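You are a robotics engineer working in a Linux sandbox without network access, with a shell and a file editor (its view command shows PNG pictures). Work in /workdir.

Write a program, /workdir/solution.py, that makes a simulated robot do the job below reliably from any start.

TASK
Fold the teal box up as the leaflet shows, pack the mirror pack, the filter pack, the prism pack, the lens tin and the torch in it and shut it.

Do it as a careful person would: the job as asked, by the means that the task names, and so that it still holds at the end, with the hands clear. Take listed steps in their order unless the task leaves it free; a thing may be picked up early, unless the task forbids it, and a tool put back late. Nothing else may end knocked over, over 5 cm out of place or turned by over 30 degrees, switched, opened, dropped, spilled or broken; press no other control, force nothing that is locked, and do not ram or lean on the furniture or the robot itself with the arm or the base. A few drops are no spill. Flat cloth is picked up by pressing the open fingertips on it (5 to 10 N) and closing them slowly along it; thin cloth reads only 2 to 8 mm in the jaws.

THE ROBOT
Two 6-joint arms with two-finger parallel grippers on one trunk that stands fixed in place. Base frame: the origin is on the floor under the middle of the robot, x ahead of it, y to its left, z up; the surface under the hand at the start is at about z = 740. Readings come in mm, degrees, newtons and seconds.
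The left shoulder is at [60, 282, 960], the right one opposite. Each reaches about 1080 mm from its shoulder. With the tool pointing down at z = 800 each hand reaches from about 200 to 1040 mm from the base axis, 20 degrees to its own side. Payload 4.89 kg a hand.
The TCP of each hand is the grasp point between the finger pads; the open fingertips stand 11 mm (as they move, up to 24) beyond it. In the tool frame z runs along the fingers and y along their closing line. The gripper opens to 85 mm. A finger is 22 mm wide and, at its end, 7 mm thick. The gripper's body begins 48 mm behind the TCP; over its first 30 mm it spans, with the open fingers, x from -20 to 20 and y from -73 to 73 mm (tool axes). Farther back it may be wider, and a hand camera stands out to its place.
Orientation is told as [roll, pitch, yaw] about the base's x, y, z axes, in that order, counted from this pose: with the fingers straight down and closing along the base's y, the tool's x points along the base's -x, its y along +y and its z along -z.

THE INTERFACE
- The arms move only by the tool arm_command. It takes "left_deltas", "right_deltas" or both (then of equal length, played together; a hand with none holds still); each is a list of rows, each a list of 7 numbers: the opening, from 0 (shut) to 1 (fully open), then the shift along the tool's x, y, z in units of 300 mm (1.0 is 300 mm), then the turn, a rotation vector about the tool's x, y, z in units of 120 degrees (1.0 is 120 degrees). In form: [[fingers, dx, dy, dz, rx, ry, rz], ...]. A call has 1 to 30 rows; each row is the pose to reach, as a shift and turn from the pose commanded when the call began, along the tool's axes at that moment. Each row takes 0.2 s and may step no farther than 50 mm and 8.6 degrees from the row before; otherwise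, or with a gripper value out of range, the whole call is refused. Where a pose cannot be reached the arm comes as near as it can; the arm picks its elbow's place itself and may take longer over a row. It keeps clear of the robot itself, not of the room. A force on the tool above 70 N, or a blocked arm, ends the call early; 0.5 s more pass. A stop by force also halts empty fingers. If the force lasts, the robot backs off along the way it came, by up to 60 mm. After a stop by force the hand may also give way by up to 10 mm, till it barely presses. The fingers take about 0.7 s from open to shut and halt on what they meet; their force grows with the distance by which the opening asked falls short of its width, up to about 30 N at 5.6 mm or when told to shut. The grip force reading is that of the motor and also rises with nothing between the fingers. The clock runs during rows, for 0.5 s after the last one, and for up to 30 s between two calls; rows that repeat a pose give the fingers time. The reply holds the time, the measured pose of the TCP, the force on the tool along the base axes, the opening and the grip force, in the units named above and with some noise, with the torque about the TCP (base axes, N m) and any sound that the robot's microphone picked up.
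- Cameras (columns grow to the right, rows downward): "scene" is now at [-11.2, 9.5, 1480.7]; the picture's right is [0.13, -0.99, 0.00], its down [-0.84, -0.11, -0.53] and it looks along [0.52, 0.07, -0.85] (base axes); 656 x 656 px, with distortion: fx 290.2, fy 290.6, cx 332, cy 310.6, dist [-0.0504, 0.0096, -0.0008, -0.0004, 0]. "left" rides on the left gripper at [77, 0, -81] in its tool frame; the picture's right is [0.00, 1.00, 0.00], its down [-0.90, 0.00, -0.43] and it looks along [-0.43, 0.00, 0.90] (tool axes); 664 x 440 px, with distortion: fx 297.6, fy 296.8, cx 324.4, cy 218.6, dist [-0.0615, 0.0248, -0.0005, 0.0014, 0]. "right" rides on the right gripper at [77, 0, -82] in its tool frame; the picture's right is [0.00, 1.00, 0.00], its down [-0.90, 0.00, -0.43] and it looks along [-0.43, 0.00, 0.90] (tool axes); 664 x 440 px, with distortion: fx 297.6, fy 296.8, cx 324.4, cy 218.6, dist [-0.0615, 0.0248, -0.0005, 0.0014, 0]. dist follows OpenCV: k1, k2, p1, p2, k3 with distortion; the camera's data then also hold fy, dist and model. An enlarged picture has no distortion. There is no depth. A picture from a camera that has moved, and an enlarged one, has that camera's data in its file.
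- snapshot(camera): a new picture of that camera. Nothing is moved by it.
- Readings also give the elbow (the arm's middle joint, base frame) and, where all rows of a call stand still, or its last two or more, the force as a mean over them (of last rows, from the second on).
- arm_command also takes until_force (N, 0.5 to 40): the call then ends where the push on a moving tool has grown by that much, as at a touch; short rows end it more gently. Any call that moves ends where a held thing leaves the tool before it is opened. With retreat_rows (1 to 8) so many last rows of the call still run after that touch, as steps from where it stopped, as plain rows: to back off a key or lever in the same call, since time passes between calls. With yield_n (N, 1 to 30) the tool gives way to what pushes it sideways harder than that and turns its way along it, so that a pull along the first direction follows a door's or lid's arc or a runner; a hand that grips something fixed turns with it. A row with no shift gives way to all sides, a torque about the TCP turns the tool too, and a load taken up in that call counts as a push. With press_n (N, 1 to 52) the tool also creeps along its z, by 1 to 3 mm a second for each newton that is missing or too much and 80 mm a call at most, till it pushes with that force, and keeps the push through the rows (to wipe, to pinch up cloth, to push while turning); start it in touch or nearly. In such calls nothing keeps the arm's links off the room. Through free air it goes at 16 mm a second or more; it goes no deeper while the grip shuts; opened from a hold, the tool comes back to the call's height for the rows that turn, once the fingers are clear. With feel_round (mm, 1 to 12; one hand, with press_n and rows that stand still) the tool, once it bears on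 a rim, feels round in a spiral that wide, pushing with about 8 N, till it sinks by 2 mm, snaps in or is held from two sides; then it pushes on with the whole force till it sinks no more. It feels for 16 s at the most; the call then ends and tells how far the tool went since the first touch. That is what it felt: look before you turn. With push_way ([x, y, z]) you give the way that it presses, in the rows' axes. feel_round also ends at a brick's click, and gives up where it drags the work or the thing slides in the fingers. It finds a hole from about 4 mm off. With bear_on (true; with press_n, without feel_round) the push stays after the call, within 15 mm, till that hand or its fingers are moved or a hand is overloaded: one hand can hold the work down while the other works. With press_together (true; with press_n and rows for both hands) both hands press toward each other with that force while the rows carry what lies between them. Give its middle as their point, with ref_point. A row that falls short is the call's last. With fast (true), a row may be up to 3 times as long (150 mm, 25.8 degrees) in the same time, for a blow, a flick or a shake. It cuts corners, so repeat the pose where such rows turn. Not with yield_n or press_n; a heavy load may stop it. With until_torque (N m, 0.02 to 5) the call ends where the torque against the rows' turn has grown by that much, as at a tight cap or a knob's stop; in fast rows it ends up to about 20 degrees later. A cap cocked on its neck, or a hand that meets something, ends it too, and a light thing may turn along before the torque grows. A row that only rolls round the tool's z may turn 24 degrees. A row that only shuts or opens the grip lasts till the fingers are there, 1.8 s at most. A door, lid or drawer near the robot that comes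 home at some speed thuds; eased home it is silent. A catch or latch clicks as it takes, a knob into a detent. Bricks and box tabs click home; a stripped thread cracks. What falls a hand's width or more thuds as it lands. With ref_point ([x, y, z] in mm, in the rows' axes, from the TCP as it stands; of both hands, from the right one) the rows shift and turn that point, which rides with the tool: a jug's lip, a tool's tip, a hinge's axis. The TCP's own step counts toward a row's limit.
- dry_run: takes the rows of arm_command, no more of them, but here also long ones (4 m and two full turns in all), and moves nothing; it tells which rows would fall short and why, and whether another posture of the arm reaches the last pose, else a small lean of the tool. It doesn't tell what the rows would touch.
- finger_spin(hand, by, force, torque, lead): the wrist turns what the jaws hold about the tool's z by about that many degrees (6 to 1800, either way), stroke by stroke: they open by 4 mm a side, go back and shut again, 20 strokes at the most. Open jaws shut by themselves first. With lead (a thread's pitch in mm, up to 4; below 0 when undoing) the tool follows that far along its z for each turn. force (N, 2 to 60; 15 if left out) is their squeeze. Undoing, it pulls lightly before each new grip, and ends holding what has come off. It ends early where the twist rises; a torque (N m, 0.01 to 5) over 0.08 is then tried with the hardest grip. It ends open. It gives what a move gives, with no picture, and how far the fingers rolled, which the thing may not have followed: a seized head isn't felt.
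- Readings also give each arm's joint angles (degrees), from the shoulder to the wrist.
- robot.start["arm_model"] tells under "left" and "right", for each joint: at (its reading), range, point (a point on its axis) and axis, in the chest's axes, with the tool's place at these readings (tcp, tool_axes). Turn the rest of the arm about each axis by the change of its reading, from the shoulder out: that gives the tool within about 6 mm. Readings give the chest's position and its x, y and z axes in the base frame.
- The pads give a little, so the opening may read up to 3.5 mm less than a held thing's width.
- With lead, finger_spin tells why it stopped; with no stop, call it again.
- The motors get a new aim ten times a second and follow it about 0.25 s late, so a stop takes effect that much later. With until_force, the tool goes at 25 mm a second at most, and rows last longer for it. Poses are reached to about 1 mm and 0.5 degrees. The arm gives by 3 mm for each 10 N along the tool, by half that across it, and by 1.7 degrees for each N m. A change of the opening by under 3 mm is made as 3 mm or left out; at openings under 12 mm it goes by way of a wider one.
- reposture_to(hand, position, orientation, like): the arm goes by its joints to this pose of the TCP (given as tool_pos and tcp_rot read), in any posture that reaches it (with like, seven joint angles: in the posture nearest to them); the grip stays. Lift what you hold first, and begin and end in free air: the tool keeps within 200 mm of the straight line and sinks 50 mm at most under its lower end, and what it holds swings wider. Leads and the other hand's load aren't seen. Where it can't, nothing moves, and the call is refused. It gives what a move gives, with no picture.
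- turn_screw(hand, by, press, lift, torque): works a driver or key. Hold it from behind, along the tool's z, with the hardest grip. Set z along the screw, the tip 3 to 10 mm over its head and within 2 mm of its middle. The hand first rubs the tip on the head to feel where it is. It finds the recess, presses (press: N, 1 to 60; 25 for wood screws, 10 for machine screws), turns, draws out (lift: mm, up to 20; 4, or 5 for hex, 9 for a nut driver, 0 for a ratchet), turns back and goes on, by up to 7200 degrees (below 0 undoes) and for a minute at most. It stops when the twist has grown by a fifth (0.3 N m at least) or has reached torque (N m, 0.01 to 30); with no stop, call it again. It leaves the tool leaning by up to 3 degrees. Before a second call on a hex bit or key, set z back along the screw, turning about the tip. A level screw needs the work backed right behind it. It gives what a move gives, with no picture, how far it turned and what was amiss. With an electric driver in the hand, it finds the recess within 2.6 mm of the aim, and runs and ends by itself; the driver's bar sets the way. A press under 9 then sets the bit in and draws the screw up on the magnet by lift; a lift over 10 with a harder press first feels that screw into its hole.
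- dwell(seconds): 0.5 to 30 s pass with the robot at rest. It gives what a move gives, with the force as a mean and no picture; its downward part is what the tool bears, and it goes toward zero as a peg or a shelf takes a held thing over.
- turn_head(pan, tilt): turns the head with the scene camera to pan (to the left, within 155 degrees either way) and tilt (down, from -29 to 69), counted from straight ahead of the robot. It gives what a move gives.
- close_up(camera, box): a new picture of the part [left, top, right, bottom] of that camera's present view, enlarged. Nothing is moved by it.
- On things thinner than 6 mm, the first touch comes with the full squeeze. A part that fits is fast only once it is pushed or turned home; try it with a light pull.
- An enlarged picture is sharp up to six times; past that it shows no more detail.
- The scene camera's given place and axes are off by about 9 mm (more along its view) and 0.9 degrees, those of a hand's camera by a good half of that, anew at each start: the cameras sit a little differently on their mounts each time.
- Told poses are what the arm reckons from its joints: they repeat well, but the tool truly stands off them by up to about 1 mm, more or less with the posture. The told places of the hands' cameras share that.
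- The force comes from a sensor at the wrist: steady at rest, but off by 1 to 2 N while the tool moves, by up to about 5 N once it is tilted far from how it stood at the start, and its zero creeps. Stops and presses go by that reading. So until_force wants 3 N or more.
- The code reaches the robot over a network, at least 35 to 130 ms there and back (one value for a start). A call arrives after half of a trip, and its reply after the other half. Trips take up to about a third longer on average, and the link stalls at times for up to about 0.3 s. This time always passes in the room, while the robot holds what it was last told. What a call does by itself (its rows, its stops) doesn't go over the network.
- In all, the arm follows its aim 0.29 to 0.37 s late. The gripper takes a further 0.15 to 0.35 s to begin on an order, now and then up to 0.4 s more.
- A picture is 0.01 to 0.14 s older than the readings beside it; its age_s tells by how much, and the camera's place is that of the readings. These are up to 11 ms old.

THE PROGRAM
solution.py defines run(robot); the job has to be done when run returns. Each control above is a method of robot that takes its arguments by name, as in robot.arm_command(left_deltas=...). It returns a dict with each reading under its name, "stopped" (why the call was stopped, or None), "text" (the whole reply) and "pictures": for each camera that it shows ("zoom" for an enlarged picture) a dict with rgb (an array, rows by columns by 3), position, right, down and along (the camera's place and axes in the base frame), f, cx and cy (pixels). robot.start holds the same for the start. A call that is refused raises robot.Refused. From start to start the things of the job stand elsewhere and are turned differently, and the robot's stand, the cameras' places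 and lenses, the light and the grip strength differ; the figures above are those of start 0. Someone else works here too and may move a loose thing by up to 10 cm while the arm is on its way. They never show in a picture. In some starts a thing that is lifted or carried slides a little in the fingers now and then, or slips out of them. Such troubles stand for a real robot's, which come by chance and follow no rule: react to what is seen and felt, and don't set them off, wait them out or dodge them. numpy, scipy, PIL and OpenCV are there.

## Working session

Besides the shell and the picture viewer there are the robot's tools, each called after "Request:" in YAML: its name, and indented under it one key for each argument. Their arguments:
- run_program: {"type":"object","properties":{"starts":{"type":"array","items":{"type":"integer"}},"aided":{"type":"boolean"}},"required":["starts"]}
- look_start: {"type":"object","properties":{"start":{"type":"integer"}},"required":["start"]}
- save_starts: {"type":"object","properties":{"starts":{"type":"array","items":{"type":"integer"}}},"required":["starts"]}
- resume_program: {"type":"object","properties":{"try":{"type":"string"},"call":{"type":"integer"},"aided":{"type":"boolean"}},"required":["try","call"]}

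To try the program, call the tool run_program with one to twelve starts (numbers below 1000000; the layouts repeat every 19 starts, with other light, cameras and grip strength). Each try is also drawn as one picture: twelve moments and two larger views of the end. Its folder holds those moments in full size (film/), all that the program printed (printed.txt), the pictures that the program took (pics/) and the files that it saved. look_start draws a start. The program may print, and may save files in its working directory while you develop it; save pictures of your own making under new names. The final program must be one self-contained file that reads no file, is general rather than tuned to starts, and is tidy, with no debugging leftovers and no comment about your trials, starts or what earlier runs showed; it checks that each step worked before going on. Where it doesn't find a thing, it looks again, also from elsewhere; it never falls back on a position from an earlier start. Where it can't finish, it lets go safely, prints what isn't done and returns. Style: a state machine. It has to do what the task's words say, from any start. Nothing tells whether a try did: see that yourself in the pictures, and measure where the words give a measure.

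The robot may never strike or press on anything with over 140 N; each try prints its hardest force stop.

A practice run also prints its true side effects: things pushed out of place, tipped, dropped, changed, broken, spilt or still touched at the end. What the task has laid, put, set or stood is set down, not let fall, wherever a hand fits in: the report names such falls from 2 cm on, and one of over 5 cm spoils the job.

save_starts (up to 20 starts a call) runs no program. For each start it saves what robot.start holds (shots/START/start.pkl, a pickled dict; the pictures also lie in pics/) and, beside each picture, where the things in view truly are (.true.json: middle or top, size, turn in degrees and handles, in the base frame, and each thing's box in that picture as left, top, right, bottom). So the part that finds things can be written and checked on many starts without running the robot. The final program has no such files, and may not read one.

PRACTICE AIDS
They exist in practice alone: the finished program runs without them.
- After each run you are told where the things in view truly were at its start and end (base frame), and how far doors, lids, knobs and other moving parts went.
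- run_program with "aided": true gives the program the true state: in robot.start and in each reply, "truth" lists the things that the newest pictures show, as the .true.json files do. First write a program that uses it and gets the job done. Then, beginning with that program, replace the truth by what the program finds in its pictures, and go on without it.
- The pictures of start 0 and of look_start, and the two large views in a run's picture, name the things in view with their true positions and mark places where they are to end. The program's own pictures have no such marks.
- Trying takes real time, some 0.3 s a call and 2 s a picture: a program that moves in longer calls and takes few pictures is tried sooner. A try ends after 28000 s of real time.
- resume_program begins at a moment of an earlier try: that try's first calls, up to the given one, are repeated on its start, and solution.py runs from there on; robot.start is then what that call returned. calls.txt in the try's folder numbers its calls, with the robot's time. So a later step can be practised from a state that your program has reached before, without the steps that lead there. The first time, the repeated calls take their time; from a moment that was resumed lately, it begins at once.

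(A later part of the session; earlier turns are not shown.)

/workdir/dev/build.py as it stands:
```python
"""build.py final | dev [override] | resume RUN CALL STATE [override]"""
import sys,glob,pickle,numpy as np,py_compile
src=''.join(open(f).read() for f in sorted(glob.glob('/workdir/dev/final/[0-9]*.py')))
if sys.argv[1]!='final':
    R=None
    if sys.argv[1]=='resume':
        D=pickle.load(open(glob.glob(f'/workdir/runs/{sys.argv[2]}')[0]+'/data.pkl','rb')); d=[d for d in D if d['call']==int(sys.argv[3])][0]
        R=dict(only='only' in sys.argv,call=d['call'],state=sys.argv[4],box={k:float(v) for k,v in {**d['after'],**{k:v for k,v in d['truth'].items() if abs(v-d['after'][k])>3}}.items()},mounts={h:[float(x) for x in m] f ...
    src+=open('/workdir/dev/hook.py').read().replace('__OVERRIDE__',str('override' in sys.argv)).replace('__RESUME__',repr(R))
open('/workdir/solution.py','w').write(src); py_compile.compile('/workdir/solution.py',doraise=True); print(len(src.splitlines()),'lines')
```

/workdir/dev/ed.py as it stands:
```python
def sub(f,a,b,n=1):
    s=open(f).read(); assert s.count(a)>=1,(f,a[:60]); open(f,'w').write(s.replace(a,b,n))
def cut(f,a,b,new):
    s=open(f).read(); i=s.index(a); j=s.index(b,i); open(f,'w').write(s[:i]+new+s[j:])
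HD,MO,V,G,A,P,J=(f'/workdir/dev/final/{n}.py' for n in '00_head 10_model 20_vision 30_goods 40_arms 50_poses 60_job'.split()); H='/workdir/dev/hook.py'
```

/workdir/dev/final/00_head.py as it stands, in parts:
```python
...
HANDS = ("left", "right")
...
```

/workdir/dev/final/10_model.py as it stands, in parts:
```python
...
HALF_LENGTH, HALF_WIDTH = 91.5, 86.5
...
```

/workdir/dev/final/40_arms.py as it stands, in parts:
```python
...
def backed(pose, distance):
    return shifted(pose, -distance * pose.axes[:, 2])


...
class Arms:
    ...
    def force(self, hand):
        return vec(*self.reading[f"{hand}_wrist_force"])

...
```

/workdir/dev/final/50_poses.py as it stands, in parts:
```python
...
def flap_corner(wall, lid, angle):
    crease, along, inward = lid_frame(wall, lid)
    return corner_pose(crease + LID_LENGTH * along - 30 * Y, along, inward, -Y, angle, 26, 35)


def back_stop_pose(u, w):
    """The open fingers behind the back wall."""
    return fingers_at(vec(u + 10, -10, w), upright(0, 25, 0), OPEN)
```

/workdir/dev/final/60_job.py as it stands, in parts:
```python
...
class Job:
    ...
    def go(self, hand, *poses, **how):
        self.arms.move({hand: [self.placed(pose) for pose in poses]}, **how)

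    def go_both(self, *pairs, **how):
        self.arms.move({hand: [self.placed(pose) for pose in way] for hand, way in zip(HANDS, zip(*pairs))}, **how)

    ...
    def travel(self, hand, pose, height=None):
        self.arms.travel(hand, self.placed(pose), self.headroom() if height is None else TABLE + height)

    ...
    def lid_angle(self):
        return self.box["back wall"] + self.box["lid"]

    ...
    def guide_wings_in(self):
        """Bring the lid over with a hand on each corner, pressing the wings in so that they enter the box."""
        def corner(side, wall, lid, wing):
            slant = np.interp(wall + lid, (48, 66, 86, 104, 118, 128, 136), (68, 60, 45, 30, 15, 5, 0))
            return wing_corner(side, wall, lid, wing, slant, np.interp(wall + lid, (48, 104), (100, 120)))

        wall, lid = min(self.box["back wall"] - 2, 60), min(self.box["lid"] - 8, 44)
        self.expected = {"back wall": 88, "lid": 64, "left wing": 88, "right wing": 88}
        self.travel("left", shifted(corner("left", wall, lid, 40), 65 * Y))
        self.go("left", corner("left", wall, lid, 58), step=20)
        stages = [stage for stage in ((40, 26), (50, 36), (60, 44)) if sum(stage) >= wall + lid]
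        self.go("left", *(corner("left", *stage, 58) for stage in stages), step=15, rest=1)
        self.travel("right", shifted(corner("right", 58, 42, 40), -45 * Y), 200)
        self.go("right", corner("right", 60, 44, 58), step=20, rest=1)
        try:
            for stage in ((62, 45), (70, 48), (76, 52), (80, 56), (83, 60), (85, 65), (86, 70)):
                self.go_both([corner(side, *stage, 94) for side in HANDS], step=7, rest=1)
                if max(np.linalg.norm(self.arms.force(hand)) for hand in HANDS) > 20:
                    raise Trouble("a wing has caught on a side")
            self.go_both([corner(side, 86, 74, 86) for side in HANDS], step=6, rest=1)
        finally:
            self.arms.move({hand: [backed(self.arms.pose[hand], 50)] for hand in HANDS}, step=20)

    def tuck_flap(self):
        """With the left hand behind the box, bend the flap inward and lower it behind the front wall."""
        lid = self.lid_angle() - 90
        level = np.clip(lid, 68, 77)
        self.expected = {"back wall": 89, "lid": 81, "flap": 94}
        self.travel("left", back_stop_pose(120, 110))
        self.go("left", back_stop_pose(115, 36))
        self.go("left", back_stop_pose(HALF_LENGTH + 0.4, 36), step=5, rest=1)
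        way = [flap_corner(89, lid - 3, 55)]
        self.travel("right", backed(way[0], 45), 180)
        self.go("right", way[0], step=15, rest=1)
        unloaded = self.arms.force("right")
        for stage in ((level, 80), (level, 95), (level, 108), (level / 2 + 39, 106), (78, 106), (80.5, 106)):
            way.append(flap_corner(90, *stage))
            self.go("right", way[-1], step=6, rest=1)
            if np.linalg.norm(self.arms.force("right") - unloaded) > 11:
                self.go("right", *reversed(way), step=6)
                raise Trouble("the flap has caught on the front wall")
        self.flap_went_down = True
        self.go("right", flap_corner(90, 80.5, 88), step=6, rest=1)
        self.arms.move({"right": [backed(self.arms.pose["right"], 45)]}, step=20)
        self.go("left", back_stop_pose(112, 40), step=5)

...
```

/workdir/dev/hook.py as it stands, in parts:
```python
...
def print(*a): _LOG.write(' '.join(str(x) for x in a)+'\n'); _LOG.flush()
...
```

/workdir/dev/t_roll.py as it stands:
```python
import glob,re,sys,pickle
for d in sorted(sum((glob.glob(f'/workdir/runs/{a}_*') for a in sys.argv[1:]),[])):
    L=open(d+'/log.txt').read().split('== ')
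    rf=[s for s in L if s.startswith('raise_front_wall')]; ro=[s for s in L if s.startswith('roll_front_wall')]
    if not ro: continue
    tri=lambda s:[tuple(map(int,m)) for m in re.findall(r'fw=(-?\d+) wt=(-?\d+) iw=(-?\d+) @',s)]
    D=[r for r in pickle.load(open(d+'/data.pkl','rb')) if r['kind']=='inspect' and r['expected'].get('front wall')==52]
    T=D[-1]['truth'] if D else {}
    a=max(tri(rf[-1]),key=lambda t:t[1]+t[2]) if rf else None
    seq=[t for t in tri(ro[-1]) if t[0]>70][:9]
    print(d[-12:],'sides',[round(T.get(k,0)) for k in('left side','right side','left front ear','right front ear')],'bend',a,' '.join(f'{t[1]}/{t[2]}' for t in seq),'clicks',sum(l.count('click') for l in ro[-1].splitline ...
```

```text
truly, parts that move: teal box left side turns from 90 (shut) to 0 (open) degrees: 0 at the start, 0 to 146.7 on the way, 89.6 at the end; teal box back wall turns from 90 (shut) to 0 (open) degrees: -0 at the start, -0.2 to 90 on the way, 87.9 at the end; teal box left back ear turns from 90 (shut) to 0 (open) degrees: 0 at the start, -27.9 to 146.3 on the way, 89.4 at the end; teal box right side turns from 90 (shut) to 0 (open) degrees: 0 at the start, 0 to 146 on the way, 89.5 at the end; teal box front wall turns from 90 (shut) to 0 (open) degrees: -0 at the start, -0 to 90.8 on the way, 89.4 at the end; teal box left front ear turns from 90 (shut) to 0 (open) degrees: -0 at the start, -27.9 to 135.4 on the way, 89.6 at the end; teal box right back ear turns from 90 (shut) to 0 (open) degrees: 0 at the start, -27.6 to 144.9 on the way, 89.5 at the end; teal box right front ear turns from 90 (shut) to 0 (open) degrees: -0 at the start, -27.6 to 133.7 on the way, 89.6 at the end
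 The box is packed and shut.

start 123: the program ran to its end; ended at 1248 s after 561 calls; force stops 0; side effects: none; picture: runs/054_start123/film.png
truly, at the start (base frame, mm): teal box middle [570.0, 221.0, 741.0], turned -83.0 degrees; mirror pack middle [539.0, -159.0, 753.0], turned -96.0 degrees; teal box inside top [572.0, 221.0, 743.0], turned -83.0 degrees; filter pack middle [529.0, -249.0, 752.0], turned -96.0 degrees; prism pack middle [454.0, -150.0, 755.0], turned -96.0 degrees; lens tin middle [445.0, -240.0, 753.0], turned -96.0 degrees; torch middle [365.0, -187.0, 753.0], turned -96.0 degrees; teal box left side middle [556.0, 330.0, 741.0], turned to 0.0 degrees (shut 90.0, open 0.0); teal box back wall middle [685.0, 236.0, 741.0], turned to -0.0 degrees (shut 90.0, open 0.0); teal box left back ear middle [670.0, 345.0, 741.0], turned to 0.0 degrees (shut 90.0, open 0.0); blue cloth middle [661.0, -408.0, 766.0], its own corners [[783.0, -405.0, 745.0], [675.0, -445.0, 745.0], [540.0, -435.0, 764.0], [673.0, -415.0, 792.0]], 20% lying open; teal box right side middle [584.0, 111.0, 741.0], turned to 0.0 degrees (shut 90.0, open 0.0); teal box front wall middle [455.0, 206.0, 741.0], turned to -0.0 degrees (shut 90.0, open 0.0); teal box right back ear middle [699.0, 126.0, 741.0], turned to 0.0 degrees (shut 90.0, open 0.0); teal box left front ear middle [439.0, 315.0, 741.0], turned to -0.0 degrees (shut 90.0, open 0.0); grey tray middle [685.0, -435.0, 752.0], turned -180.0 degrees
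truly, at the end (base frame, mm): teal box middle [420.0, 293.0, 741.0], turned -90.0 degrees; mirror pack middle [473.0, 328.0, 752.0], turned -180.0 degrees; teal box inside top [422.0, 293.0, 743.0], turned -90.0 degrees; filter pack middle [373.0, 329.0, 751.0], turned -180.0 degrees; prism pack middle [425.0, 289.0, 754.0], turned -175.0 degrees; lens tin middle [476.0, 260.0, 752.0], turned -96.0 degrees; torch middle [383.0, 253.0, 752.0], turned -177.0 degrees; teal box left lid wing middle [541.0, 381.0, 867.0], turned to 73.0 degrees (shut 90.0, open 0.0); cream goods tray middle [450.0, -195.0, 746.0], turned -96.0 degrees; teal box left side middle [419.0, 380.0, 766.0], turned to 89.7 degrees (shut 90.0, open 0.0); teal box left back ear middle [510.0, 353.0, 766.0], turned to 86.3 degrees (shut 90.0, open 0.0); teal box lid flap middle [556.0, 294.0, 956.0], turned to 71.5 degrees (shut 90.0, open 0.0); teal box right lid wing middle [543.0, 206.0, 867.0], turned to 71.8 degrees (shut 90.0, open 0.0); teal box lid middle [559.0, 294.0, 861.0], turned to 35.0 degrees (shut 90.0, open 0.0); teal box right side middle [421.0, 206.0, 766.0], turned to 89.2 degrees (shut 90.0, open 0.0); orange t-shirt middle [695.0, 655.0, 746.0], its own corners (two of the hem, then the upper outer ends) [[861.0, 779.0, 742.0], [528.0, 779.0, 742.0], [626.0, 676.0, 745.0], [763.0, 672.0, 745.0]], the middle of its top edge [695.0, 755.0, 746.0], 49% lying open
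truly, parts that move: teal box left side turns from 90 (shut) to 0 (open) degrees: 0 at the start, 0 to 147 on the way, 89.7 at the end; teal box back wall turns from 90 (shut) to 0 (open) degrees: -0 at the start, -0.2 to 89.4 on the way, 45.7 at the end; teal box left back ear turns from 90 (shut) to 0 (open) degrees: 0 at the start, -29 to 144.3 on the way, 86.3 at the end; teal box right side turns from 90 (shut) to 0 (open) degrees: 0 at the start, 0 to 144.6 on the way, 89.2 at the end; teal box front wall turns from 90 (shut) to 0 (open) degrees: -0 at the start, -0 to 91.1 on the way, 89.4 at the end; teal box right back ear turns from 90 (shut) to 0 (open) degrees: 0 at the start, -23.6 to 147.1 on the way, 87.6 at the end; teal box left front ear turns from 90 (shut) to 0 (open) degrees: -0 at the start, -29 to 134.3 on the way, 89.6 at the end; teal box right front ear turns from 90 (shut) to 0 (open) degrees: -0 at the start, -23.6 to 135.6 on the way, 89.6 at the end
 Not done: tucking the flap in; pressing the lid shut.
```

```bash
cd /workdir; python3 dev/t_roll.py 054 | cut -c1-150; sed -n '/== guide_wings/,$p' runs/054_start123/log.txt | cut -c1-200 | head -70
```

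```text
054_start112 sides [84, 84, 83, 83] bend (91, 57, 32) 42/18 57/27 59/42 69/41 81/41 97/41 98/50 97/60 96/63 clicks 2
054_start113 sides [87, 87, 85, 85] bend (91, 78, 11) 56/3 74/8 89/9 95/9 98/17 98/37 98/52 98/59 98/59 clicks 2
054_start114 sides [84, 84, 83, 83] bend (91, 58, 31) 43/17 59/26 65/38 76/34 90/34 98/42 98/53 97/61 94/65 clicks 2
054_start115 sides [87, 87, 82, 82] bend (78, 89, 13) 71/6 82/11 92/15 90/20 83/43 97/41 97/42 97/54 98/61 clicks 2
054_start116 sides [84, 84, 83, 83] bend (91, 59, 31) 41/19 57/28 60/43 69/42 82/42 97/42 98/53 98/60 93/67 clicks 2
054_start117 sides [85, 85, 84, 84] bend (91, 64, 25) 48/13 64/19 74/26 83/24 95/24 98/36 98/38 98/51 97/60 clicks 2
054_start118 sides [87, 87, 85, 85] bend (90, 79, 11) 57/3 76/8 91/9 96/10 98/22 98/41 98/52 97/62 95/65 clicks 2
054_start119 sides [84, 84, 83, 83] bend (91, 58, 32) 42/20 56/30 62/43 70/43 84/40 97/43 98/53 98/54 97/59 clicks 2
054_start120 sides [84, 84, 82, 82] bend (92, 54, 35) 40/20 54/29 57/46 65/45 76/46 93/46 94/45 96/54 96/54 clicks 2
054_start121 sides [85, 85, 83, 83] bend (91, 63, 27) 45/16 59/24 64/36 73/35 88/34 98/40 98/53 97/61 96/63 clicks 2
054_start122 sides [87, 87, 85, 85] bend (91, 76, 14) 57/3 74/8 92/10 97/12 98/23 98/43 98/56 97/61 89/73 clicks 2
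054_start123 sides [85, 85, 83, 83] bend (91, 61, 28) 45/15 61/22 69/33 77/30 93/30 97/42 97/53 97/62 94/66 clicks 2
== guide_wings_in  #474 1082s
    #475 1086s L 198.5,152.2,97.1 F -3.1,-0.4,-0.8 g46/0 | bw=30 lid=26 lw=70 rw=69 @445,294
    #476 1088s L 198.0,81.6,97.9 F -3.5,-0.9,-1.1 g46/0 | bw=30 lid=26 lw=70 rw=69 @445,294
    #477 1091s L 77.3,79.5,156.6 F -1.7,1.3,-0.7 g46/1 | bw=66 lid=37 lw=70 rw=69 @445,294
    #478 1093s R -5.7,-352.5,199.7 F -0.5,-0.4,0.4 g85/0 | bw=65 lid=37 lw=70 rw=69 @445,294
    #479 1097s R 87.5,-130.0,156.1 F -3.3,1.4,-0.3 g46/0 | bw=65 lid=38 lw=70 rw=69 @445,294
    #480 1098s R 77.6,-79.0,155.8 F -2.5,1.0,-1.4 g46/0 | bw=65 lid=38 lw=70 rw=69 @445,294
    #481 1100s L 69.2,65.2,155.9 F -1.3,2.3,-2.0 g47/2 | R 69.8,-64.0,155.0 F -3.0,-1.3,-0.3 g47/1 | bw=66 lid=40 lw=88 rw=93 @443,291
    #482 1102s L 41.3,63.2,147.2 F -1.6,1.4,-1.1 g47/1 | R 41.9,-63.1,146.5 F -2.4,0.0,-1.0 g47/1 | bw=72 lid=44 lw=89 rw=93 @442,292
    #483 1104s L 18.3,63.0,135.6 F -1.9,1.2,-1.0 g46/0 | R 19.4,-61.8,134.6 F -2.5,0.1,-1.8 g46/1 | bw=78 lid=48 lw=89 rw=92 @441,292
    #484 1105s L 3.7,62.1,123.2 F -1.3,2.3,0.1 g46/0 | R 4.3,-61.4,122.2 F -2.6,0.3,-0.9 g47/1 | bw=82 lid=52 lw=89 rw=92 @441,292
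    #485 1106s L -6.8,62.1,111.6 F -1.5,1.9,-2.0 g46/0 | R -5.9,-61.8,111.1 F -3.1,-1.2,1.3 g47/1 | lid=56 lw=90 rw=91 @441,293
    #486 1108s L -15.5,62.0,98.3 F -0.6,1.9,-0.9 g47/2 | R -14.8,-61.8,98.2 F -2.4,0.0,0.3 g47/1 | lid=60 lw=90 rw=91 @441,293
    #487 1109s L -20.6,62.2,86.1 F -1.1,2.2,-1.3 g47/1 | R -20.1,-61.3,86.2 F -2.5,-1.4,0.5 g46/1 | lid=65 lw=90 rw=92 @441,293
    #488 1111s L -22.2,65.2,78.8 F -0.8,0.0,-0.2 g46/0 | R -21.7,-64.7,78.1 F -0.9,1.3,0.3 g46/0 | lid=68 lw=88 rw=87 @441,293
    #489 1112s L -8.6,93.9,116.9 F -0.6,-0.9,-1.3 g46/0 | R -8.1,-93.9,116.0 F -1.9,1.6,-0.7 g46/0 | lid=65 lw=88 rw=87 @441,293
    #490 1114s R -8.4,-93.8,129.3 F -1.4,1.5,-1.3 g46/0 | lid=64 lw=88 rw=87 @441,293
    #491 1117s R -5.8,-352.4,189.8 F 0.5,-0.2,0.1 g85/0 | bw=89 lid=64 lw=88 @441,293
    #492 1119s L -8.9,94.4,251.5 F -0.9,-0.2,-0.7 g46/0 | lid=64 lw=88 rw=87 @441,293
    #493 1122s L 0.6,25.7,251.3 F -0.0,-0.1,-0.2 g85/0 | lid=64 lw=88 rw=87 @441,293
    #495 1126s L 22.6,1.3,251.4 F -0.1,0.1,0.4 g85/0 | bw=89 lid=64 lw=88 rw=87 @441,293
  INSPECT #496 1126s cpu0.3 x=440.2(-0.8) y=292.1(-0.9) heading=0.5(-0.5) bw=87.5(-1.9) lid=65.0(+1.5) lw=88.0(+0.5) rw=88.0(+0.9) agree 86.9,97.5  ['filt', 'lens', 'mirr', 'pris', 'torc'] 
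== tuck_flap  #496 1126s
    #497 1129s L 124.4,-9.8,98.7 F -0.7,0.1,-0.6 g85/0 | bw=89 lid=64 flap=72 @441,293
    #498 1130s L 118.8,-10.1,25.2 F -1.2,-0.3,0.0 g85/0 | bw=89 lid=64 @441,293
    #499 1132s L 95.8,-9.9,24.6 F -0.8,0.3,-1.0 g85/0 | bw=68 lid=37 flap=72 @421,293
    #500 1134s R -61.2,-53.9,167.4 F 0.6,0.7,0.0 g48/0 | bw=67 lid=38 flap=72 @421,293
    #501 1136s R -58.8,-27.8,130.5 F 0.2,-0.2,-0.7 g48/0 | bw=66 lid=38 flap=72 @420,293
    #502 1138s R -61.3,-28.6,100.4 F 0.9,0.3,0.2 g48/0 | bw=66 lid=38 @420,293
    #503 1139s R -54.9,-28.0,98.3 F 0.2,0.4,-0.4 g48/0 | bw=66 lid=38 @420,293
    #504 1140s R -49.1,-27.8,95.8 F 0.6,0.7,0.1 g48/0 | bw=66 lid=38 @420,293
    #505 1142s R -53.5,-28.5,83.9 F 1.2,0.2,-0.3 g48/0 | bw=66 lid=39 @420,293
    #506 1143s R -56.7,-28.6,71.2 F 1.5,-0.0,-0.4 g48/0 | bw=66 lid=39 @420,293
    #507 1144s R -56.7,-28.7,64.6 F 0.8,0.3,-0.4 g48/0 | bw=66 lid=39 @420,293
    #508 1146s R -65.2,-27.9,65.5 F 1.5,-0.5,-0.5 g48/0 | bw=66 lid=39 @420,293
    #509 1147s R -81.0,-54.3,98.7 F 1.4,0.1,-1.2 g48/0 | bw=66 lid=39 @420,293
    #510 1149s L 116.2,-10.2,29.1 F -1.9,0.1,0.1 g85/0 | bw=58 lid=39 @420,293
    #511 1150s R -80.8,-54.0,129.9 F 1.8,0.1,-0.8 g48/0 | bw=58 lid=39 @420,293
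    #512 1153s R -3.1,-352.1,189.7 F 0.1,0.2,0.8 g85/0 | bw=58 lid=39 flap=72 @420,293
    #513 1156s L 115.9,-9.3,241.6 F -1.8,-0.3,-0.7 g85/0 | bw=46 lid=35 flap=72 @420,293
    #514 1159s L 0.3,25.5,240.6 F -0.1,0.4,-0.4 g85/0 | lid=35 flap=72 @420,293
    #516 1163s L 22.1,0.8,240.9 F -0.1,0.0,-0.1 g85/0 | bw=46 lid=35 flap=72 @420,293
    #518 1168s L 11.9,278.9,189.7 F -0.2,0.3,-0.4 g85/0 | lid=35 flap=72 @420,293
    #520 1170s L -89.8,272.7,240.2 F -1.0,0.3,-0.2 g85/0 | lid=35 flap=72 @420,293
    #521 1173s L -0.3,25.4,240.7 F -0.1,0.0,-0.4 g85/0 | bw=46 lid=35 flap=72 @420,293
    #523 1176s L 22.7,0.2,240.7 F 0.3,1.2,-0.2 g85/0 | bw=46 lid=35 flap=72 @420,293
    #525 1181s L -89.2,272.8,189.9 F 0.6,-0.1,0.7 g85/0 | lid=35 flap=72 @420,293
    #527 1183s L -88.0,271.9,240.1 F 0.4,-0.3,-0.4 g85/0 | lid=35 flap=72 @420,293
    #528 1186s L 0.5,25.7,240.6 F 0.1,0.1,0.3 g85/0 | bw=46 lid=35 flap=72 @420,293
    #530 1190s L 22.6,0.4,241.0 F -0.4,0.3,0.1 g85/0 | bw=46 lid=35 flap=72 @420,293
    #532 1195s L -87.7,271.8,190.1 F 0.1,-0.9,-0.2 g85/0 | lid=35 flap=72 @420,293
  INSPECT #533 1195s cpu8.1 x=641.9(+221.9) y=354.7(+61.7) heading=22.6(+22.6) bw=87.5(+41.8) lid=65.0(+30.0) flap=71.1(-0.4) lw=88.0(+15.0) rw=88.0(+16.2) agree 4.0,3.9,0.0,0.1,0.0,0.1 OFF x,y,headin
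inspect: the box doesn't look as it should
    #534 1197s L -94.5,272.9,234.6 F -0.5,-0.3,-0.1 g85/0 | lid=35 flap=72 @420,293
    #535 1199s R -345.8,-305.1,234.4 F -0.6,-0.8,0.2 g85/0 | lid=35 flap=72 @420,293
    #536 1200s R -345.3,-305.0,190.7 F -0.4,-0.5,1.2 g85/0 | lid=35 flap=72 @420,293
    #537 1202s L -93.9,273.9,240.0 F -1.1,-0.3,-0.4 g85/0 | lid=35 flap=72 @420,293
    #538 1205s L 0.6,25.6,241.0 F -0.1,0.4,-0.1 g85/0 | bw=46 lid=35 flap=72 @420,293
    #540 1208s L 23.7,0.2,240.9 F -0.7,0.5,0.7 g85/0 | bw=46 lid=35 flap=72 @420,293
    #542 1214s L -93.2,272.6,190.4 F -0.0,0.2,0.3 g85/0 | lid=35 flap=72 @420,293
    #544 1216s L -92.1,272.7,240.7 F -1.1,-0.1,-0.6 g85/0 | lid=35 flap=72 @420,293
    #545 1219s L 1.2,25.3,241.1 F -0.3,0.4,-0.1 g85/0 | bw=46 lid=35 flap=72 @420,293
    #547 1222s L 24.0,-0.0,241.1 F -1.0,-0.1,0.1 g85/0 | bw=46 lid=35 flap=72 @420,293
    #549 1227s L -92.3,271.8,190.1 F -0.4,0.7,0.2 g85/0 | lid=35 flap=72 @420,293
    #551 1229s L -90.2,273.4,240.6 F 0.0,0.6,-0.8 g85/0 | lid=35 flap=72 @420,293
    #552 1232s L 0.7,25.1,241.2 F -0.2,0.5,-0.5 g85/0 | bw=46 lid=35 flap=72 @420,293
    #554 1236s L 23.9,0.2,241.0 F -0.0,0.8,0.2 g85/0 | bw=46 lid=35 flap=72 @420,293
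    #556 1241s L -90.5,273.0,190.4 F -0.8,-0.0,-0.7 g85/0 | lid=35 flap=72 @420,293
  INSPECT #557 1241s cpu8.0 x=641.9(+221.9) y=354.7(+61.7) heading=22.6(+22.6) bw=87.5(+41.8) lid=65.0(+30.0) flap=71.1(-0.4) lw=88.0(+15.0) rw=88.0(+16.2) agree 0.0,1.0,0.0,0.1,0.0,0.2 OFF x,y,headin
inspect: the box doesn't look as it should
```

```bash
cd /workdir && for d in runs/054_start*; do echo "--- $(basename $d) $(grep -c '^== ' $d/log.txt)"; grep -nE "^[a-zA-Z_]+: |Trace|Error|thud|SIDE" $d/log.txt | cut -c1-150; done
```

```text
--- 054_start112 24
--- 054_start113 24
--- 054_start114 24
--- 054_start115 24
--- 054_start116 26
472:pack_good: the torch is not in the fingers
--- 054_start117 24
--- 054_start118 24
--- 054_start119 25
--- 054_start120 29
409:pack_good: the prism pack is not where it was
435:pack_good: a good has slipped out of the fingers
458:pack_good: the fingers don't get round the prism pack
544:pack_good: a good has slipped out of the fingers
--- 054_start121 24
--- 054_start122 26
417:pack_good: a good has slipped out of the fingers
435:  GOOD prism pack pic430 reach 280: ('437.8,104.7,744.0', 13.3, 'SIDE') truth ([438.0, 104.0, 751.0], -162.0)
--- 054_start123 23
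547:inspect: the box doesn't look as it should
564:inspect: the box doesn't look as it should
```

```bash
cd /workdir && python3 - <<'E'
import glob,re
for d in sorted(glob.glob('runs/049_*')+glob.glob('runs/054_*')):
    L=open(d+'/log.txt').read().split('== ')
    g=[s for s in L if s.startswith('guide_wings')][0]; t=[s for s in L if s.startswith('tuck_flap')]
    f=lambda s:' '.join(re.findall(r' lid=(\d+) ',s))
    if t: print(d[-3:],f(g)[-32:],'|',f(t[0]),'|',' '.join(re.findall(r'@(\d+)',t[0])[:9:2]),'|',re.findall(r'ls=\S+|lw=\S+ rw=\S+',g)[-1])
E
sed -n '/== tuck_flap/,$p' runs/054_start122/log.txt | cut -c1-150 | head -16
```

```text
100 51 55 60 64 68 60 60 60 60 60 60 | 60 60 59 59 59 70 71 71 75 80 82 82 82 82 82 82 | 441 434 433 434 434 | lw=88.0(+0.9) rw=88.0(+1.0)
101 54 58 63 68 71 69 69 69 69 69 69 | 69 69 68 67 67 71 71 72 76 84 84 84 84 84 84 | 440 434 434 434 434 | lw=88.0(+0.5) rw=88.0(+0.6)
102 50 54 58 64 68 57 57 57 57 57 57 | 57 57 57 56 56 72 73 73 77 81 84 84 83 83 83 83 83 83 | 441 436 436 436 436 | lw=88.0(+0.7) rw=88.0(+0.7)
104 52 56 60 65 68 61 61 61 61 61 61 | 61 61 60 60 60 70 71 71 76 80 83 83 83 83 83 83 83 83 | 442 438 438 438 438 | lw=88.0(+0.6) rw=88.0(+1.0)
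105 50 55 60 65 68 61 61 61 61 61 61 | 61 61 60 60 60 71 71 71 75 82 82 82 82 82 82 | 444 442 442 442 442 | lw=88.0(+1.0) rw=88.0(+1.0)
106 51 55 59 65 68 59 59 59 59 59 59 | 59 59 59 58 58 71 72 72 76 81 83 83 83 83 83 83 | 442 436 436 436 436 | lw=88.0(+0.8) rw=88.0(+0.7)
107 48 51 57 63 68 58 58 58 58 58 58 | 58 58 58 56 56 70 71 71 75 80 82 82 82 82 82 82 82 | 442 439 439 439 439 | lw=88.0(+0.7) rw=88.0(+0.9)
108 51 55 59 64 68 66 64 64 64 64 64 | 64 64 64 62 62 68 68 68 72 77 80 80 80 80 80 80 80 80 | 443 439 439 439 439 | lw=88.0(+0.6) rw=88.0(+0.6)
109 52 56 61 65 68 66 66 66 66 66 66 | 66 66 64 64 64 68 68 68 72 77 80 80 80 80 80 80 80 80 | 443 438 438 439 439 | lw=88.0(+0.5) rw=88.0(+0.5)
110 53 57 62 66 69 68 67 67 67 67 67 | 67 67 66 65 65 69 70 70 73 82 82 82 82 82 82 | 443 441 441 441 440 | lw=88.0(+0.4) rw=88.0(+0.6)
111 50 54 58 64 68 66 65 65 65 65 65 | 65 65 65 65 65 70 71 72 76 80 82 82 82 82 82 82 82 82 | 443 443 443 449 449 | lw=88.0(+0.5) rw=88.0(+0.5)
112 50 54 58 64 68 66 66 66 66 66 66 | 66 66 65 63 63 68 68 68 72 77 80 79 79 79 79 79 79 79 | 442 439 439 439 439 | lw=88.0(+0.4) rw=88.0(+0.5)
113 49 52 57 64 68 66 64 64 64 64 64 | 64 64 64 64 64 70 72 72 74 82 82 82 82 82 82 | 442 442 442 446 446 | lw=88.0(+0.5) rw=88.0(+0.4)
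114 51 55 60 64 68 66 66 66 66 66 66 | 66 66 53 53 61 68 68 69 73 80 80 80 80 80 80 | 443 442 442 442 442 | lw=88.0(+0.5) rw=88.0(+0.5)
115 50 54 59 64 68 66 65 65 65 65 65 | 65 65 65 65 65 69 70 71 73 78 80 80 80 80 80 80 80 | 440 440 440 442 442 | lw=88.0(+0.5) rw=88.0(+0.5)
116 54 58 62 67 70 69 67 67 67 67 67 | 67 67 66 66 65 70 71 71 75 83 83 83 83 83 83 | 442 439 439 439 439 | lw=88.0(+0.4) rw=88.0(+0.8)
117 51 55 59 64 68 58 58 58 58 58 58 | 58 58 57 57 57 72 73 73 77 83 83 83 83 83 83 | 442 437 437 437 437 | lw=88.0(+0.8) rw=88.0(+0.8)
118 52 56 61 66 68 67 67 67 67 67 67 | 67 67 67 67 67 70 71 71 75 81 81 81 81 81 81 | 444 444 444 447 447 | lw=88.0(+0.5) rw=88.0(+0.5)
119 47 51 58 64 68 59 59 59 59 59 59 | 59 59 59 57 57 70 70 71 74 80 82 82 82 82 82 82 82 82 | 440 438 438 438 438 | lw=88.0(+0.6) rw=88.0(+1.0)
120 51 56 60 65 68 66 65 65 65 65 65 | 65 65 64 62 62 67 68 68 72 80 80 80 80 80 80 | 442 440 439 439 439 | lw=88.0(+0.6) rw=88.0(+0.7)
121 52 57 62 66 69 68 68 68 68 68 68 | 68 68 67 65 65 69 69 69 74 80 80 80 80 80 80 | 442 440 440 440 440 | lw=88.0(+0.5) rw=88.0(+0.4)
122 51 55 58 64 68 66 65 65 65 65 65 | 65 65 65 65 65 70 71 72 74 81 81 81 81 81 81 81 | 441 441 441 443 443 | lw=88.0(+0.5) rw=88.0(+0.6)
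123 52 56 60 65 68 65 64 64 64 64 64 | 64 64 37 38 38 38 38 38 39 39 39 39 39 39 39 39 35 35 35 35 35 35 35 35 35 35 35 35 35 35 35 35 35 35 35 35 35 35 35 35 35 35 35 35 35 | 441 421 420 420 420 | lw=88.0(+0.5) rw=88.0(+0.9)
== tuck_flap  #525 1180s
    #526 1182s L 123.3,-10.1,97.7 F -0.3,0.4,2.9 g85/0 | bw=90 lid=65 flap=71 @441,295
    #527 1183s L 118.1,-9.4,24.4 F -0.6,0.8,2.8 g85/0 | bw=90 lid=65 @441,295
    #528 1185s L 95.4,-10.1,23.7 F -0.2,0.3,2.5 g85/0 | bw=90 lid=65 @441,295
    #529 1188s R -65.6,-54.3,160.4 F 0.3,1.6,1.3 g48/0 | bw=90 lid=65 flap=71 @441,295
    #530 1189s R -61.1,-28.2,123.1 F 0.2,1.2,0.9 g48/0 | bw=90 lid=65 flap=71 @441,295
    #531 1191s R -61.1,-28.2,100.9 F -0.5,1.6,1.8 g48/0 | bw=90 lid=70 flap=86 @441,295
    #532 1192s R -55.1,-28.1,98.2 F -1.9,1.2,2.3 g48/1 | bw=89 lid=71 flap=97 @443,296
    #533 1193s l 95.8,-10.0,23.7 F 2.2,0.9,2.1 g85/0 | R -50.0,-27.9,96.2 F -3.5,1.3,2.8 g49/2 | bw=88 lid=72 flap=111 @443,296
    #534 1195s R -54.1,-28.3,83.9 F -0.8,1.0,2.3 g48/1 | bw=89 lid=74 flap=108 @443,296
    #535 1196s R -56.1,-28.5,71.3 F -1.8,1.7,3.0 g49/1 | bw=89 flap=108 @443,296
    #536 1198s R -57.1,-28.4,64.4 F -1.9,2.0,2.7 g49/2 | bw=89 lid=81 flap=108 @443,296
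    #537 1199s R -64.4,-28.1,66.8 F 1.3,1.7,4.0 g48/0 | bw=89 flap=97 @441,296
    #538 1200s R -80.9,-54.2,98.9 F 0.4,1.4,1.1 g48/0 | bw=88 lid=81 flap=93 @442,295
    #539 1202s L 115.0,-9.5,27.8 F -0.8,0.8,2.6 g85/0 | bw=88 flap=93 @442,295
    #540 1204s R -80.8,-54.2,130.3 F 0.6,1.0,0.8 g48/0 | bw=88 lid=81 flap=93 @442,295
```

```bash
cd /workdir && python3 - <<'E'
exec(open('dev/ed.py').read())
sub(J,'''            self.go_both([corner(side, 86, 74, 86) for side in HANDS], step=6, rest=1)
''','''            for stage in ((86, 73, 70), (86, 78, 60)):
                self.go_both([corner(side, *stage) for side in HANDS], step=6, rest=1)
''')
sub(J,'''{"back wall": 88, "lid": 64, "left wing": 88, "right wing": 88}''','''{"back wall": 89, "lid": 70, "left wing": 88, "right wing": 88}''')
cut(J,'''    def tuck_flap(self):''','''        unloaded = self.arms.force("right")
        for stage in ((level''','''    def tuck_flap(self):
        """Hold the lid down, set the left hand behind the box, bend the flap in and lower it behind the front wall."""
        lid = self.lid_angle() - 90
        level = np.clip(lid - 3, 68, 75)
        self.expected = {"back wall": 89, "lid": 81, "flap": 94}
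        self.flap_went_down = False
        self.travel("left", back_stop_pose(120, 110))
        self.go("left", back_stop_pose(115, 36))
        way = [flap_corner(89, lid - 4, 55), flap_corner(90, level, 60)]
        self.travel("right", backed(way[0], 45), 180)
        self.go("right", *way, step=10, rest=1)
        self.go("left", back_stop_pose(HALF_LENGTH + 0.4, 36), step=5, rest=1)
''')
E
python3 dev/build.py resume 054_start123 474 WINGS_IN; grep -n "INSPECT" runs/054_start1{19,17,14}/log.txt | grep "lens', 'mirr', 'pris', 'torc" | cut -c1-100;  grep -n "== guide" runs/054_start1{19,17,14}/log.txt runs/049_start10{2,7}/log.txt
```

```text
1578 lines
runs/054_start119/log.txt:505:  INSPECT #484 1092s cpu0.5 x=444.9(-0.1) y=294.2(+0.2) heading=1.6(+0
runs/054_start119/log.txt:527:  INSPECT #506 1136s cpu0.2 x=440.0(+0.0) y=294.4(+0.4) heading=2.1(+0
runs/054_start119/log.txt:548:  INSPECT #527 1173s cpu0.2 x=435.1(-0.9) y=293.2(+0.2) heading=2.3(+0
runs/054_start119/log.txt:560:  INSPECT #539 1200s cpu0.2 x=435.0(-1.0) y=295.8(+2.8) heading=2.4(+0
runs/054_start117/log.txt:492:  INSPECT #471 1085s cpu0.6 x=444.8(+0.8) y=297.2(+0.2) heading=1.2(-0
runs/054_start117/log.txt:514:  INSPECT #493 1129s cpu0.2 x=442.4(+0.4) y=297.4(+0.4) heading=1.5(-0
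runs/054_start117/log.txt:535:  INSPECT #514 1167s cpu0.2 x=437.7(+0.7) y=297.0(+0.0) heading=1.6(-0
runs/054_start117/log.txt:547:  INSPECT #526 1194s cpu0.2 x=437.3(+0.3) y=299.5(+2.5) heading=1.6(-0
runs/054_start114/log.txt:492:  INSPECT #471 1087s cpu0.6 x=444.8(-0.2) y=295.3(+0.3) heading=-0.2(-
runs/054_start114/log.txt:514:  INSPECT #493 1131s cpu0.2 x=442.5(-0.5) y=296.2(+0.2) heading=-0.4(-
runs/054_start114/log.txt:535:  INSPECT #514 1169s cpu0.2 x=439.0(+0.0) y=296.6(+0.6) heading=-1.1(-
runs/054_start114/log.txt:547:  INSPECT #526 1196s cpu0.2 x=438.8(-0.2) y=298.9(+2.9) heading=-1.1(-
runs/054_start119/log.txt:506:== guide_wings_in  #484 1092s
runs/054_start117/log.txt:493:== guide_wings_in  #471 1085s
runs/054_start114/log.txt:493:== guide_wings_in  #471 1087s
runs/049_start102/log.txt:480:== guide_wings_in  #458 1022s
runs/049_start107/log.txt:531:== guide_wings_in  #506 1132s
```

Request:
resume_program:
  try: "054_start123"
  call: 474
  aided: true

```text
start 123: the program ran to its end; ended at 1195 s after 59 calls; force stops 0; side effects: none; picture: runs/055_start123/film.png
truly, at the start (base frame, mm): teal box middle [570.0, 221.0, 741.0], turned -83.0 degrees; mirror pack middle [539.0, -159.0, 753.0], turned -96.0 degrees; teal box inside top [572.0, 221.0, 743.0], turned -83.0 degrees; filter pack middle [529.0, -249.0, 752.0], turned -96.0 degrees; prism pack middle [454.0, -150.0, 755.0], turned -96.0 degrees; lens tin middle [445.0, -240.0, 753.0], turned -96.0 degrees; torch middle [365.0, -187.0, 753.0], turned -96.0 degrees; teal box left side middle [556.0, 330.0, 741.0], turned to 0.0 degrees (shut 90.0, open 0.0); teal box back wall middle [685.0, 236.0, 741.0], turned to -0.0 degrees (shut 90.0, open 0.0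); teal box left back ear middle [670.0, 345.0, 741.0], turned to 0.0 degrees (shut 90.0, open 0.0); blue cloth middle [661.0, -408.0, 766.0], its own corners [[783.0, -405.0, 745.0], [675.0, -445.0, 745.0], [540.0, -435.0, 764.0], [673.0, -415.0, 792.0]], 20% lying open; teal box right side middle [584.0, 111.0, 741.0], turned to 0.0 degrees (shut 90.0, open 0.0); teal box front wall middle [455.0, 206.0, 741.0], turned to -0.0 degrees (shut 90.0, open 0.0); teal box right back ear middle [699.0, 126.0, 741.0], turned to 0.0 degrees (shut 90.0, open 0.0); teal box left front ear middle [439.0, 315.0, 741.0], turned to -0.0 degrees (shut 90.0, open 0.0); grey tray middle [685.0, -435.0, 752.0], turned -180.0 degrees
truly, at the end (base frame, mm): teal box middle [434.0, 291.0, 741.0], turned -89.0 degrees; teal box inside top [436.0, 291.0, 743.0], turned -89.0 degrees; cream goods tray middle [450.0, -195.0, 746.0], turned -96.0 degrees; teal box left lid wing middle [438.0, 373.0, 770.0], turned to 87.8 degrees (shut 90.0, open 0.0); teal box left side middle [434.0, 377.0, 766.0], turned to 89.6 degrees (shut 90.0, open 0.0); teal box lid middle [441.0, 291.0, 789.0], turned to 92.7 degrees (shut 90.0, open 0.0); teal box right side middle [435.0, 204.0, 766.0], turned to 89.3 degrees (shut 90.0, open 0.0); teal box right lid wing middle [439.0, 208.0, 770.0], turned to 87.7 degrees (shut 90.0, open 0.0); orange t-shirt middle [695.0, 655.0, 746.0], its own corners (two of the hem, then the upper outer ends) [[861.0, 779.0, 742.0], [528.0, 779.0, 742.0], [626.0, 676.0, 745.0], [763.0, 672.0, 745.0]], the middle of its top edge [695.0, 755.0, 746.0], 49% lying open; teal box wall top middle [346.0, 290.0, 790.0], turned to 90.0 degrees (shut 90.0, open 0.0); teal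 box back wall middle [527.0, 291.0, 766.0], turned to 87.7 degrees (shut 90.0, open 0.0); teal box lid flap middle [354.0, 290.0, 769.0], turned to 87.0 degrees (shut 90.0, open 0.0); teal box inner wall middle [350.0, 290.0, 766.0], turned to 89.2 degrees (shut 90.0, open 0.0); teal box front wall middle [343.0, 290.0, 766.0], turned to 89.4 degrees (shut 90.0, open 0.0)
truly, parts that move: teal box left side turns from 90 (shut) to 0 (open) degrees: 0 at the start, 0 to 147 on the way, 89.6 at the end; teal box back wall turns from 90 (shut) to 0 (open) degrees: -0 at the start, -0.2 to 89.9 on the way, 87.7 at the end; teal box left back ear turns from 90 (shut) to 0 (open) degrees: 0 at the start, -29 to 144.3 on the way, 89.4 at the end; teal box right side turns from 90 (shut) to 0 (open) degrees: 0 at the start, 0 to 144.6 on the way, 89.3 at the end; teal box front wall turns from 90 (shut) to 0 (open) degrees: -0 at the start, -0 to 91.1 on the way, 89.4 at the end; teal box right back ear turns from 90 (shut) to 0 (open) degrees: 0 at the start, -23.6 to 147.1 on the way, 89.4 at the end; teal box left front ear turns from 90 (shut) to 0 (open) degrees: -0 at the start, -29 to 134.3 on the way, 89.6 at the end; teal box right front ear turns from 90 (shut) to 0 (open) degrees: -0 at the start, -23.6 to 135.6 on the way, 89.6 at the end
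 The box is packed and shut.
```

```bash
cd /workdir && cut -c1-170 runs/055_start123/log.txt | sed -n '12,60p'
```

```text
    #486 1106s L -7.7,60.7,110.5 F -0.6,1.6,-0.1 g47/1 | R -6.3,-62.0,109.8 F -2.6,-1.0,-0.7 g47/1 | lid=55 lw=90 rw=92 @441,292
    #487 1107s L -16.3,60.6,97.8 F -0.9,1.4,-1.4 g47/1 | R -14.7,-62.5,97.1 F -2.8,-1.4,0.2 g47/1 | lid=60 lw=91 rw=92 @441,292
    #488 1109s L -21.3,60.6,86.0 F -0.1,2.4,-0.9 g47/2 | R -19.8,-62.4,85.5 F -1.6,-1.0,0.3 g46/0 | lid=64 lw=91 rw=92 @442,292
    #489 1110s L -22.9,71.0,79.7 F -1.4,-0.2,-0.7 g46/0 | R -21.7,-71.6,79.4 F -1.5,1.9,0.8 g46/1 | lid=67 lw=88 rw=87 @442,292
    #490 1111s L -25.0,74.2,69.9 F 0.3,-0.4,-0.6 g46/0 | R -24.0,-76.0,68.8 F -0.6,0.8,0.8 g46/1 | lid=72 lw=88 rw=87 @442,292
    #491 1113s L -14.0,102.7,108.8 F -0.1,0.1,-1.0 g46/0 | R -12.5,-104.6,107.7 F -1.3,1.6,-0.5 g46/0 | lid=71 lw=88 rw=87 @442,292
    #492 1114s R -13.0,-104.6,129.3 F -1.1,1.1,-1.3 g46/0 | lid=69 lw=88 rw=87 @442,292
    #493 1117s R -5.8,-352.9,189.7 F -0.3,-0.2,0.2 g85/0 | lid=69 lw=88 @442,292
    #494 1119s L -13.5,103.7,250.9 F -0.5,1.3,-0.8 g46/0 | lid=69 lw=88 @442,292
    #495 1123s L -2.0,24.5,250.9 F -0.6,1.2,-0.7 g85/0 | lid=69 lw=88 rw=87 @442,292
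    #497 1127s L 18.6,-0.8,251.1 F 0.0,1.0,-0.5 g85/0 | bw=89 lid=69 lw=88 rw=87 @442,292
  INSPECT #498 1127s cpu0.2 x=440.1(-1.9) y=291.0(-1.0) heading=0.4(-0.6) bw=87.2(-2.2) lid=70.7(+1.7) lw=88.0(+0.4) rw=88.0(+0.8) agree 86.1,94.0  ['filt', 'lens', 'mirr
== tuck_flap  #498 1127s
    #499 1129s L 123.3,-10.9,98.2 F -1.7,0.0,-0.4 g85/0 | bw=89 lid=69 flap=72 @442,292
    #500 1130s L 118.0,-11.1,24.4 F -1.3,-0.1,-1.0 g85/0 | bw=89 lid=69 @442,292
    #501 1133s R -69.0,-53.9,154.8 F 0.1,0.4,-0.3 g48/0 | bw=89 lid=69 flap=72 @442,292
    #502 1135s R -69.1,-28.6,103.0 F 1.0,1.2,-0.2 g48/0 | bw=89 lid=69 flap=72 @442,292
    #503 1137s L 94.7,-11.0,24.0 F -1.0,-0.7,-0.2 g85/0 | bw=90 lid=68 flap=72 @437,292
    #504 1138s R -61.4,-28.5,100.2 F -0.6,0.8,0.5 g48/1 | bw=89 lid=69 flap=85 @437,292
    #505 1140s R -55.1,-28.4,97.4 F -1.6,-0.2,-0.1 g48/1 | bw=89 lid=69 flap=100 @437,292
    #506 1141s R -50.3,-28.4,95.2 F -2.3,0.2,0.6 g49/2 | bw=89 lid=69 flap=111 @437,292
    #507 1142s R -53.8,-28.5,83.3 F 0.3,0.4,1.4 g49/2 | bw=90 lid=73 flap=111 @437,292
    #508 1145s R -57.0,-29.0,70.7 F -0.1,-0.1,0.4 g48/1 | bw=90 flap=110 @437,292
    #509 1146s R -57.2,-29.1,64.1 F -0.7,0.1,0.9 g49/1 | bw=90 flap=110 @437,292
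    #510 1148s R -64.8,-28.9,65.7 F 3.0,-0.5,1.9 g48/0 | bw=89 flap=100 @435,292
    #511 1149s R -80.9,-54.8,97.8 F 1.7,0.3,-0.6 g48/0 | bw=88 lid=81 flap=93 @434,291
    #512 1150s L 114.9,-11.4,27.9 F -2.1,-0.9,-0.8 g85/0 | bw=88 flap=93 @434,291
    #513 1152s R -80.8,-54.7,129.2 F 1.6,-0.1,-0.6 g48/0 | bw=88 lid=81 flap=93 @434,291
    #514 1155s R -2.8,-350.6,190.2 F -0.1,-0.8,0.9 g85/0 | bw=88 lid=81 flap=93 @434,291
    #515 1157s L 115.2,-10.3,240.6 F -1.8,-0.3,-0.3 g85/0 | bw=88 lid=81 @434,291
    #516 1160s L -0.3,24.4,240.7 F -0.6,-0.4,-0.3 g85/0 | bw=88 lid=81 flap=93 @434,291
    #518 1164s L 22.5,-0.2,240.5 F -0.1,0.3,0.2 g85/0 | bw=88 lid=81 flap=93 @434,291
  INSPECT #519 1164s cpu0.2 x=433.4(-0.6) y=290.2(-0.8) heading=0.4(-0.6) bw=87.0(-1.3) lid=81.3(+0.3) flap=78.5(-14.7) agree 85.1,94.0 OFF flap ['filt', 'lens', 'mirr', 
== press_lid  #519 1164s
    #520 1167s L 17.9,278.9,189.3 F -0.3,1.1,0.0 g85/0 | lid=81 flap=93 @434,291
    #521 1170s R -64.7,0.3,98.0 F 0.8,-0.6,0.9 g0/32 | lid=81 flap=93 @434,291
    #522 1173s R -64.9,-0.5,53.8 F -0.1,0.4,1.8 g0/32 | lid=93 flap=87 @434,291
    #523 1176s lid=93 flap=87 @434,291
    #524 1177s R -64.6,-0.3,108.7 F 0.1,0.5,-0.6 g0/31 | lid=93 flap=87 @434,291
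    #525 1179s R -64.8,-0.5,128.9 F 0.1,0.5,0.2 g0/32 | lid=93 flap=87 @434,291
    #526 1182s R 3.9,-350.5,190.2 F -0.3,-0.4,0.7 g85/0 | lid=93 @434,291
    #527 1184s L 18.6,279.4,239.5 F 0.6,0.6,-0.1 g85/0 | lid=93 @434,291
    #528 1187s L -0.1,24.5,240.2 F -0.5,0.7,-0.2 g85/0 | lid=93 flap=87 @434,291
    #530 1191s L 22.0,-0.7,240.4 F -0.4,0.3,-0.8 g85/0 | bw=88 lid=93 @434,291
  INSPECT #531 1191s cpu0.2 x=433.3(-0.7) y=292.4(+1.4) heading=0.4(-0.6) bw=86.0(-1.7) lid=92.1(-0.6) flap=88.0(+1.0) agree 82.0,69.4  ['filt', 'lens', 'mirr', 'pris', '
== park ('left',) #531 1191s
    #532 1194s L 17.8,276.8,189.0 F 0.1,-0.3,-0.1 g85/0 |  @434,291
== park ('right',) #532 1194s
    #533 1195s R 4.0,-352.5,190.2 F -0.1,-0.2,0.8 g85/0 |  @434,291
```

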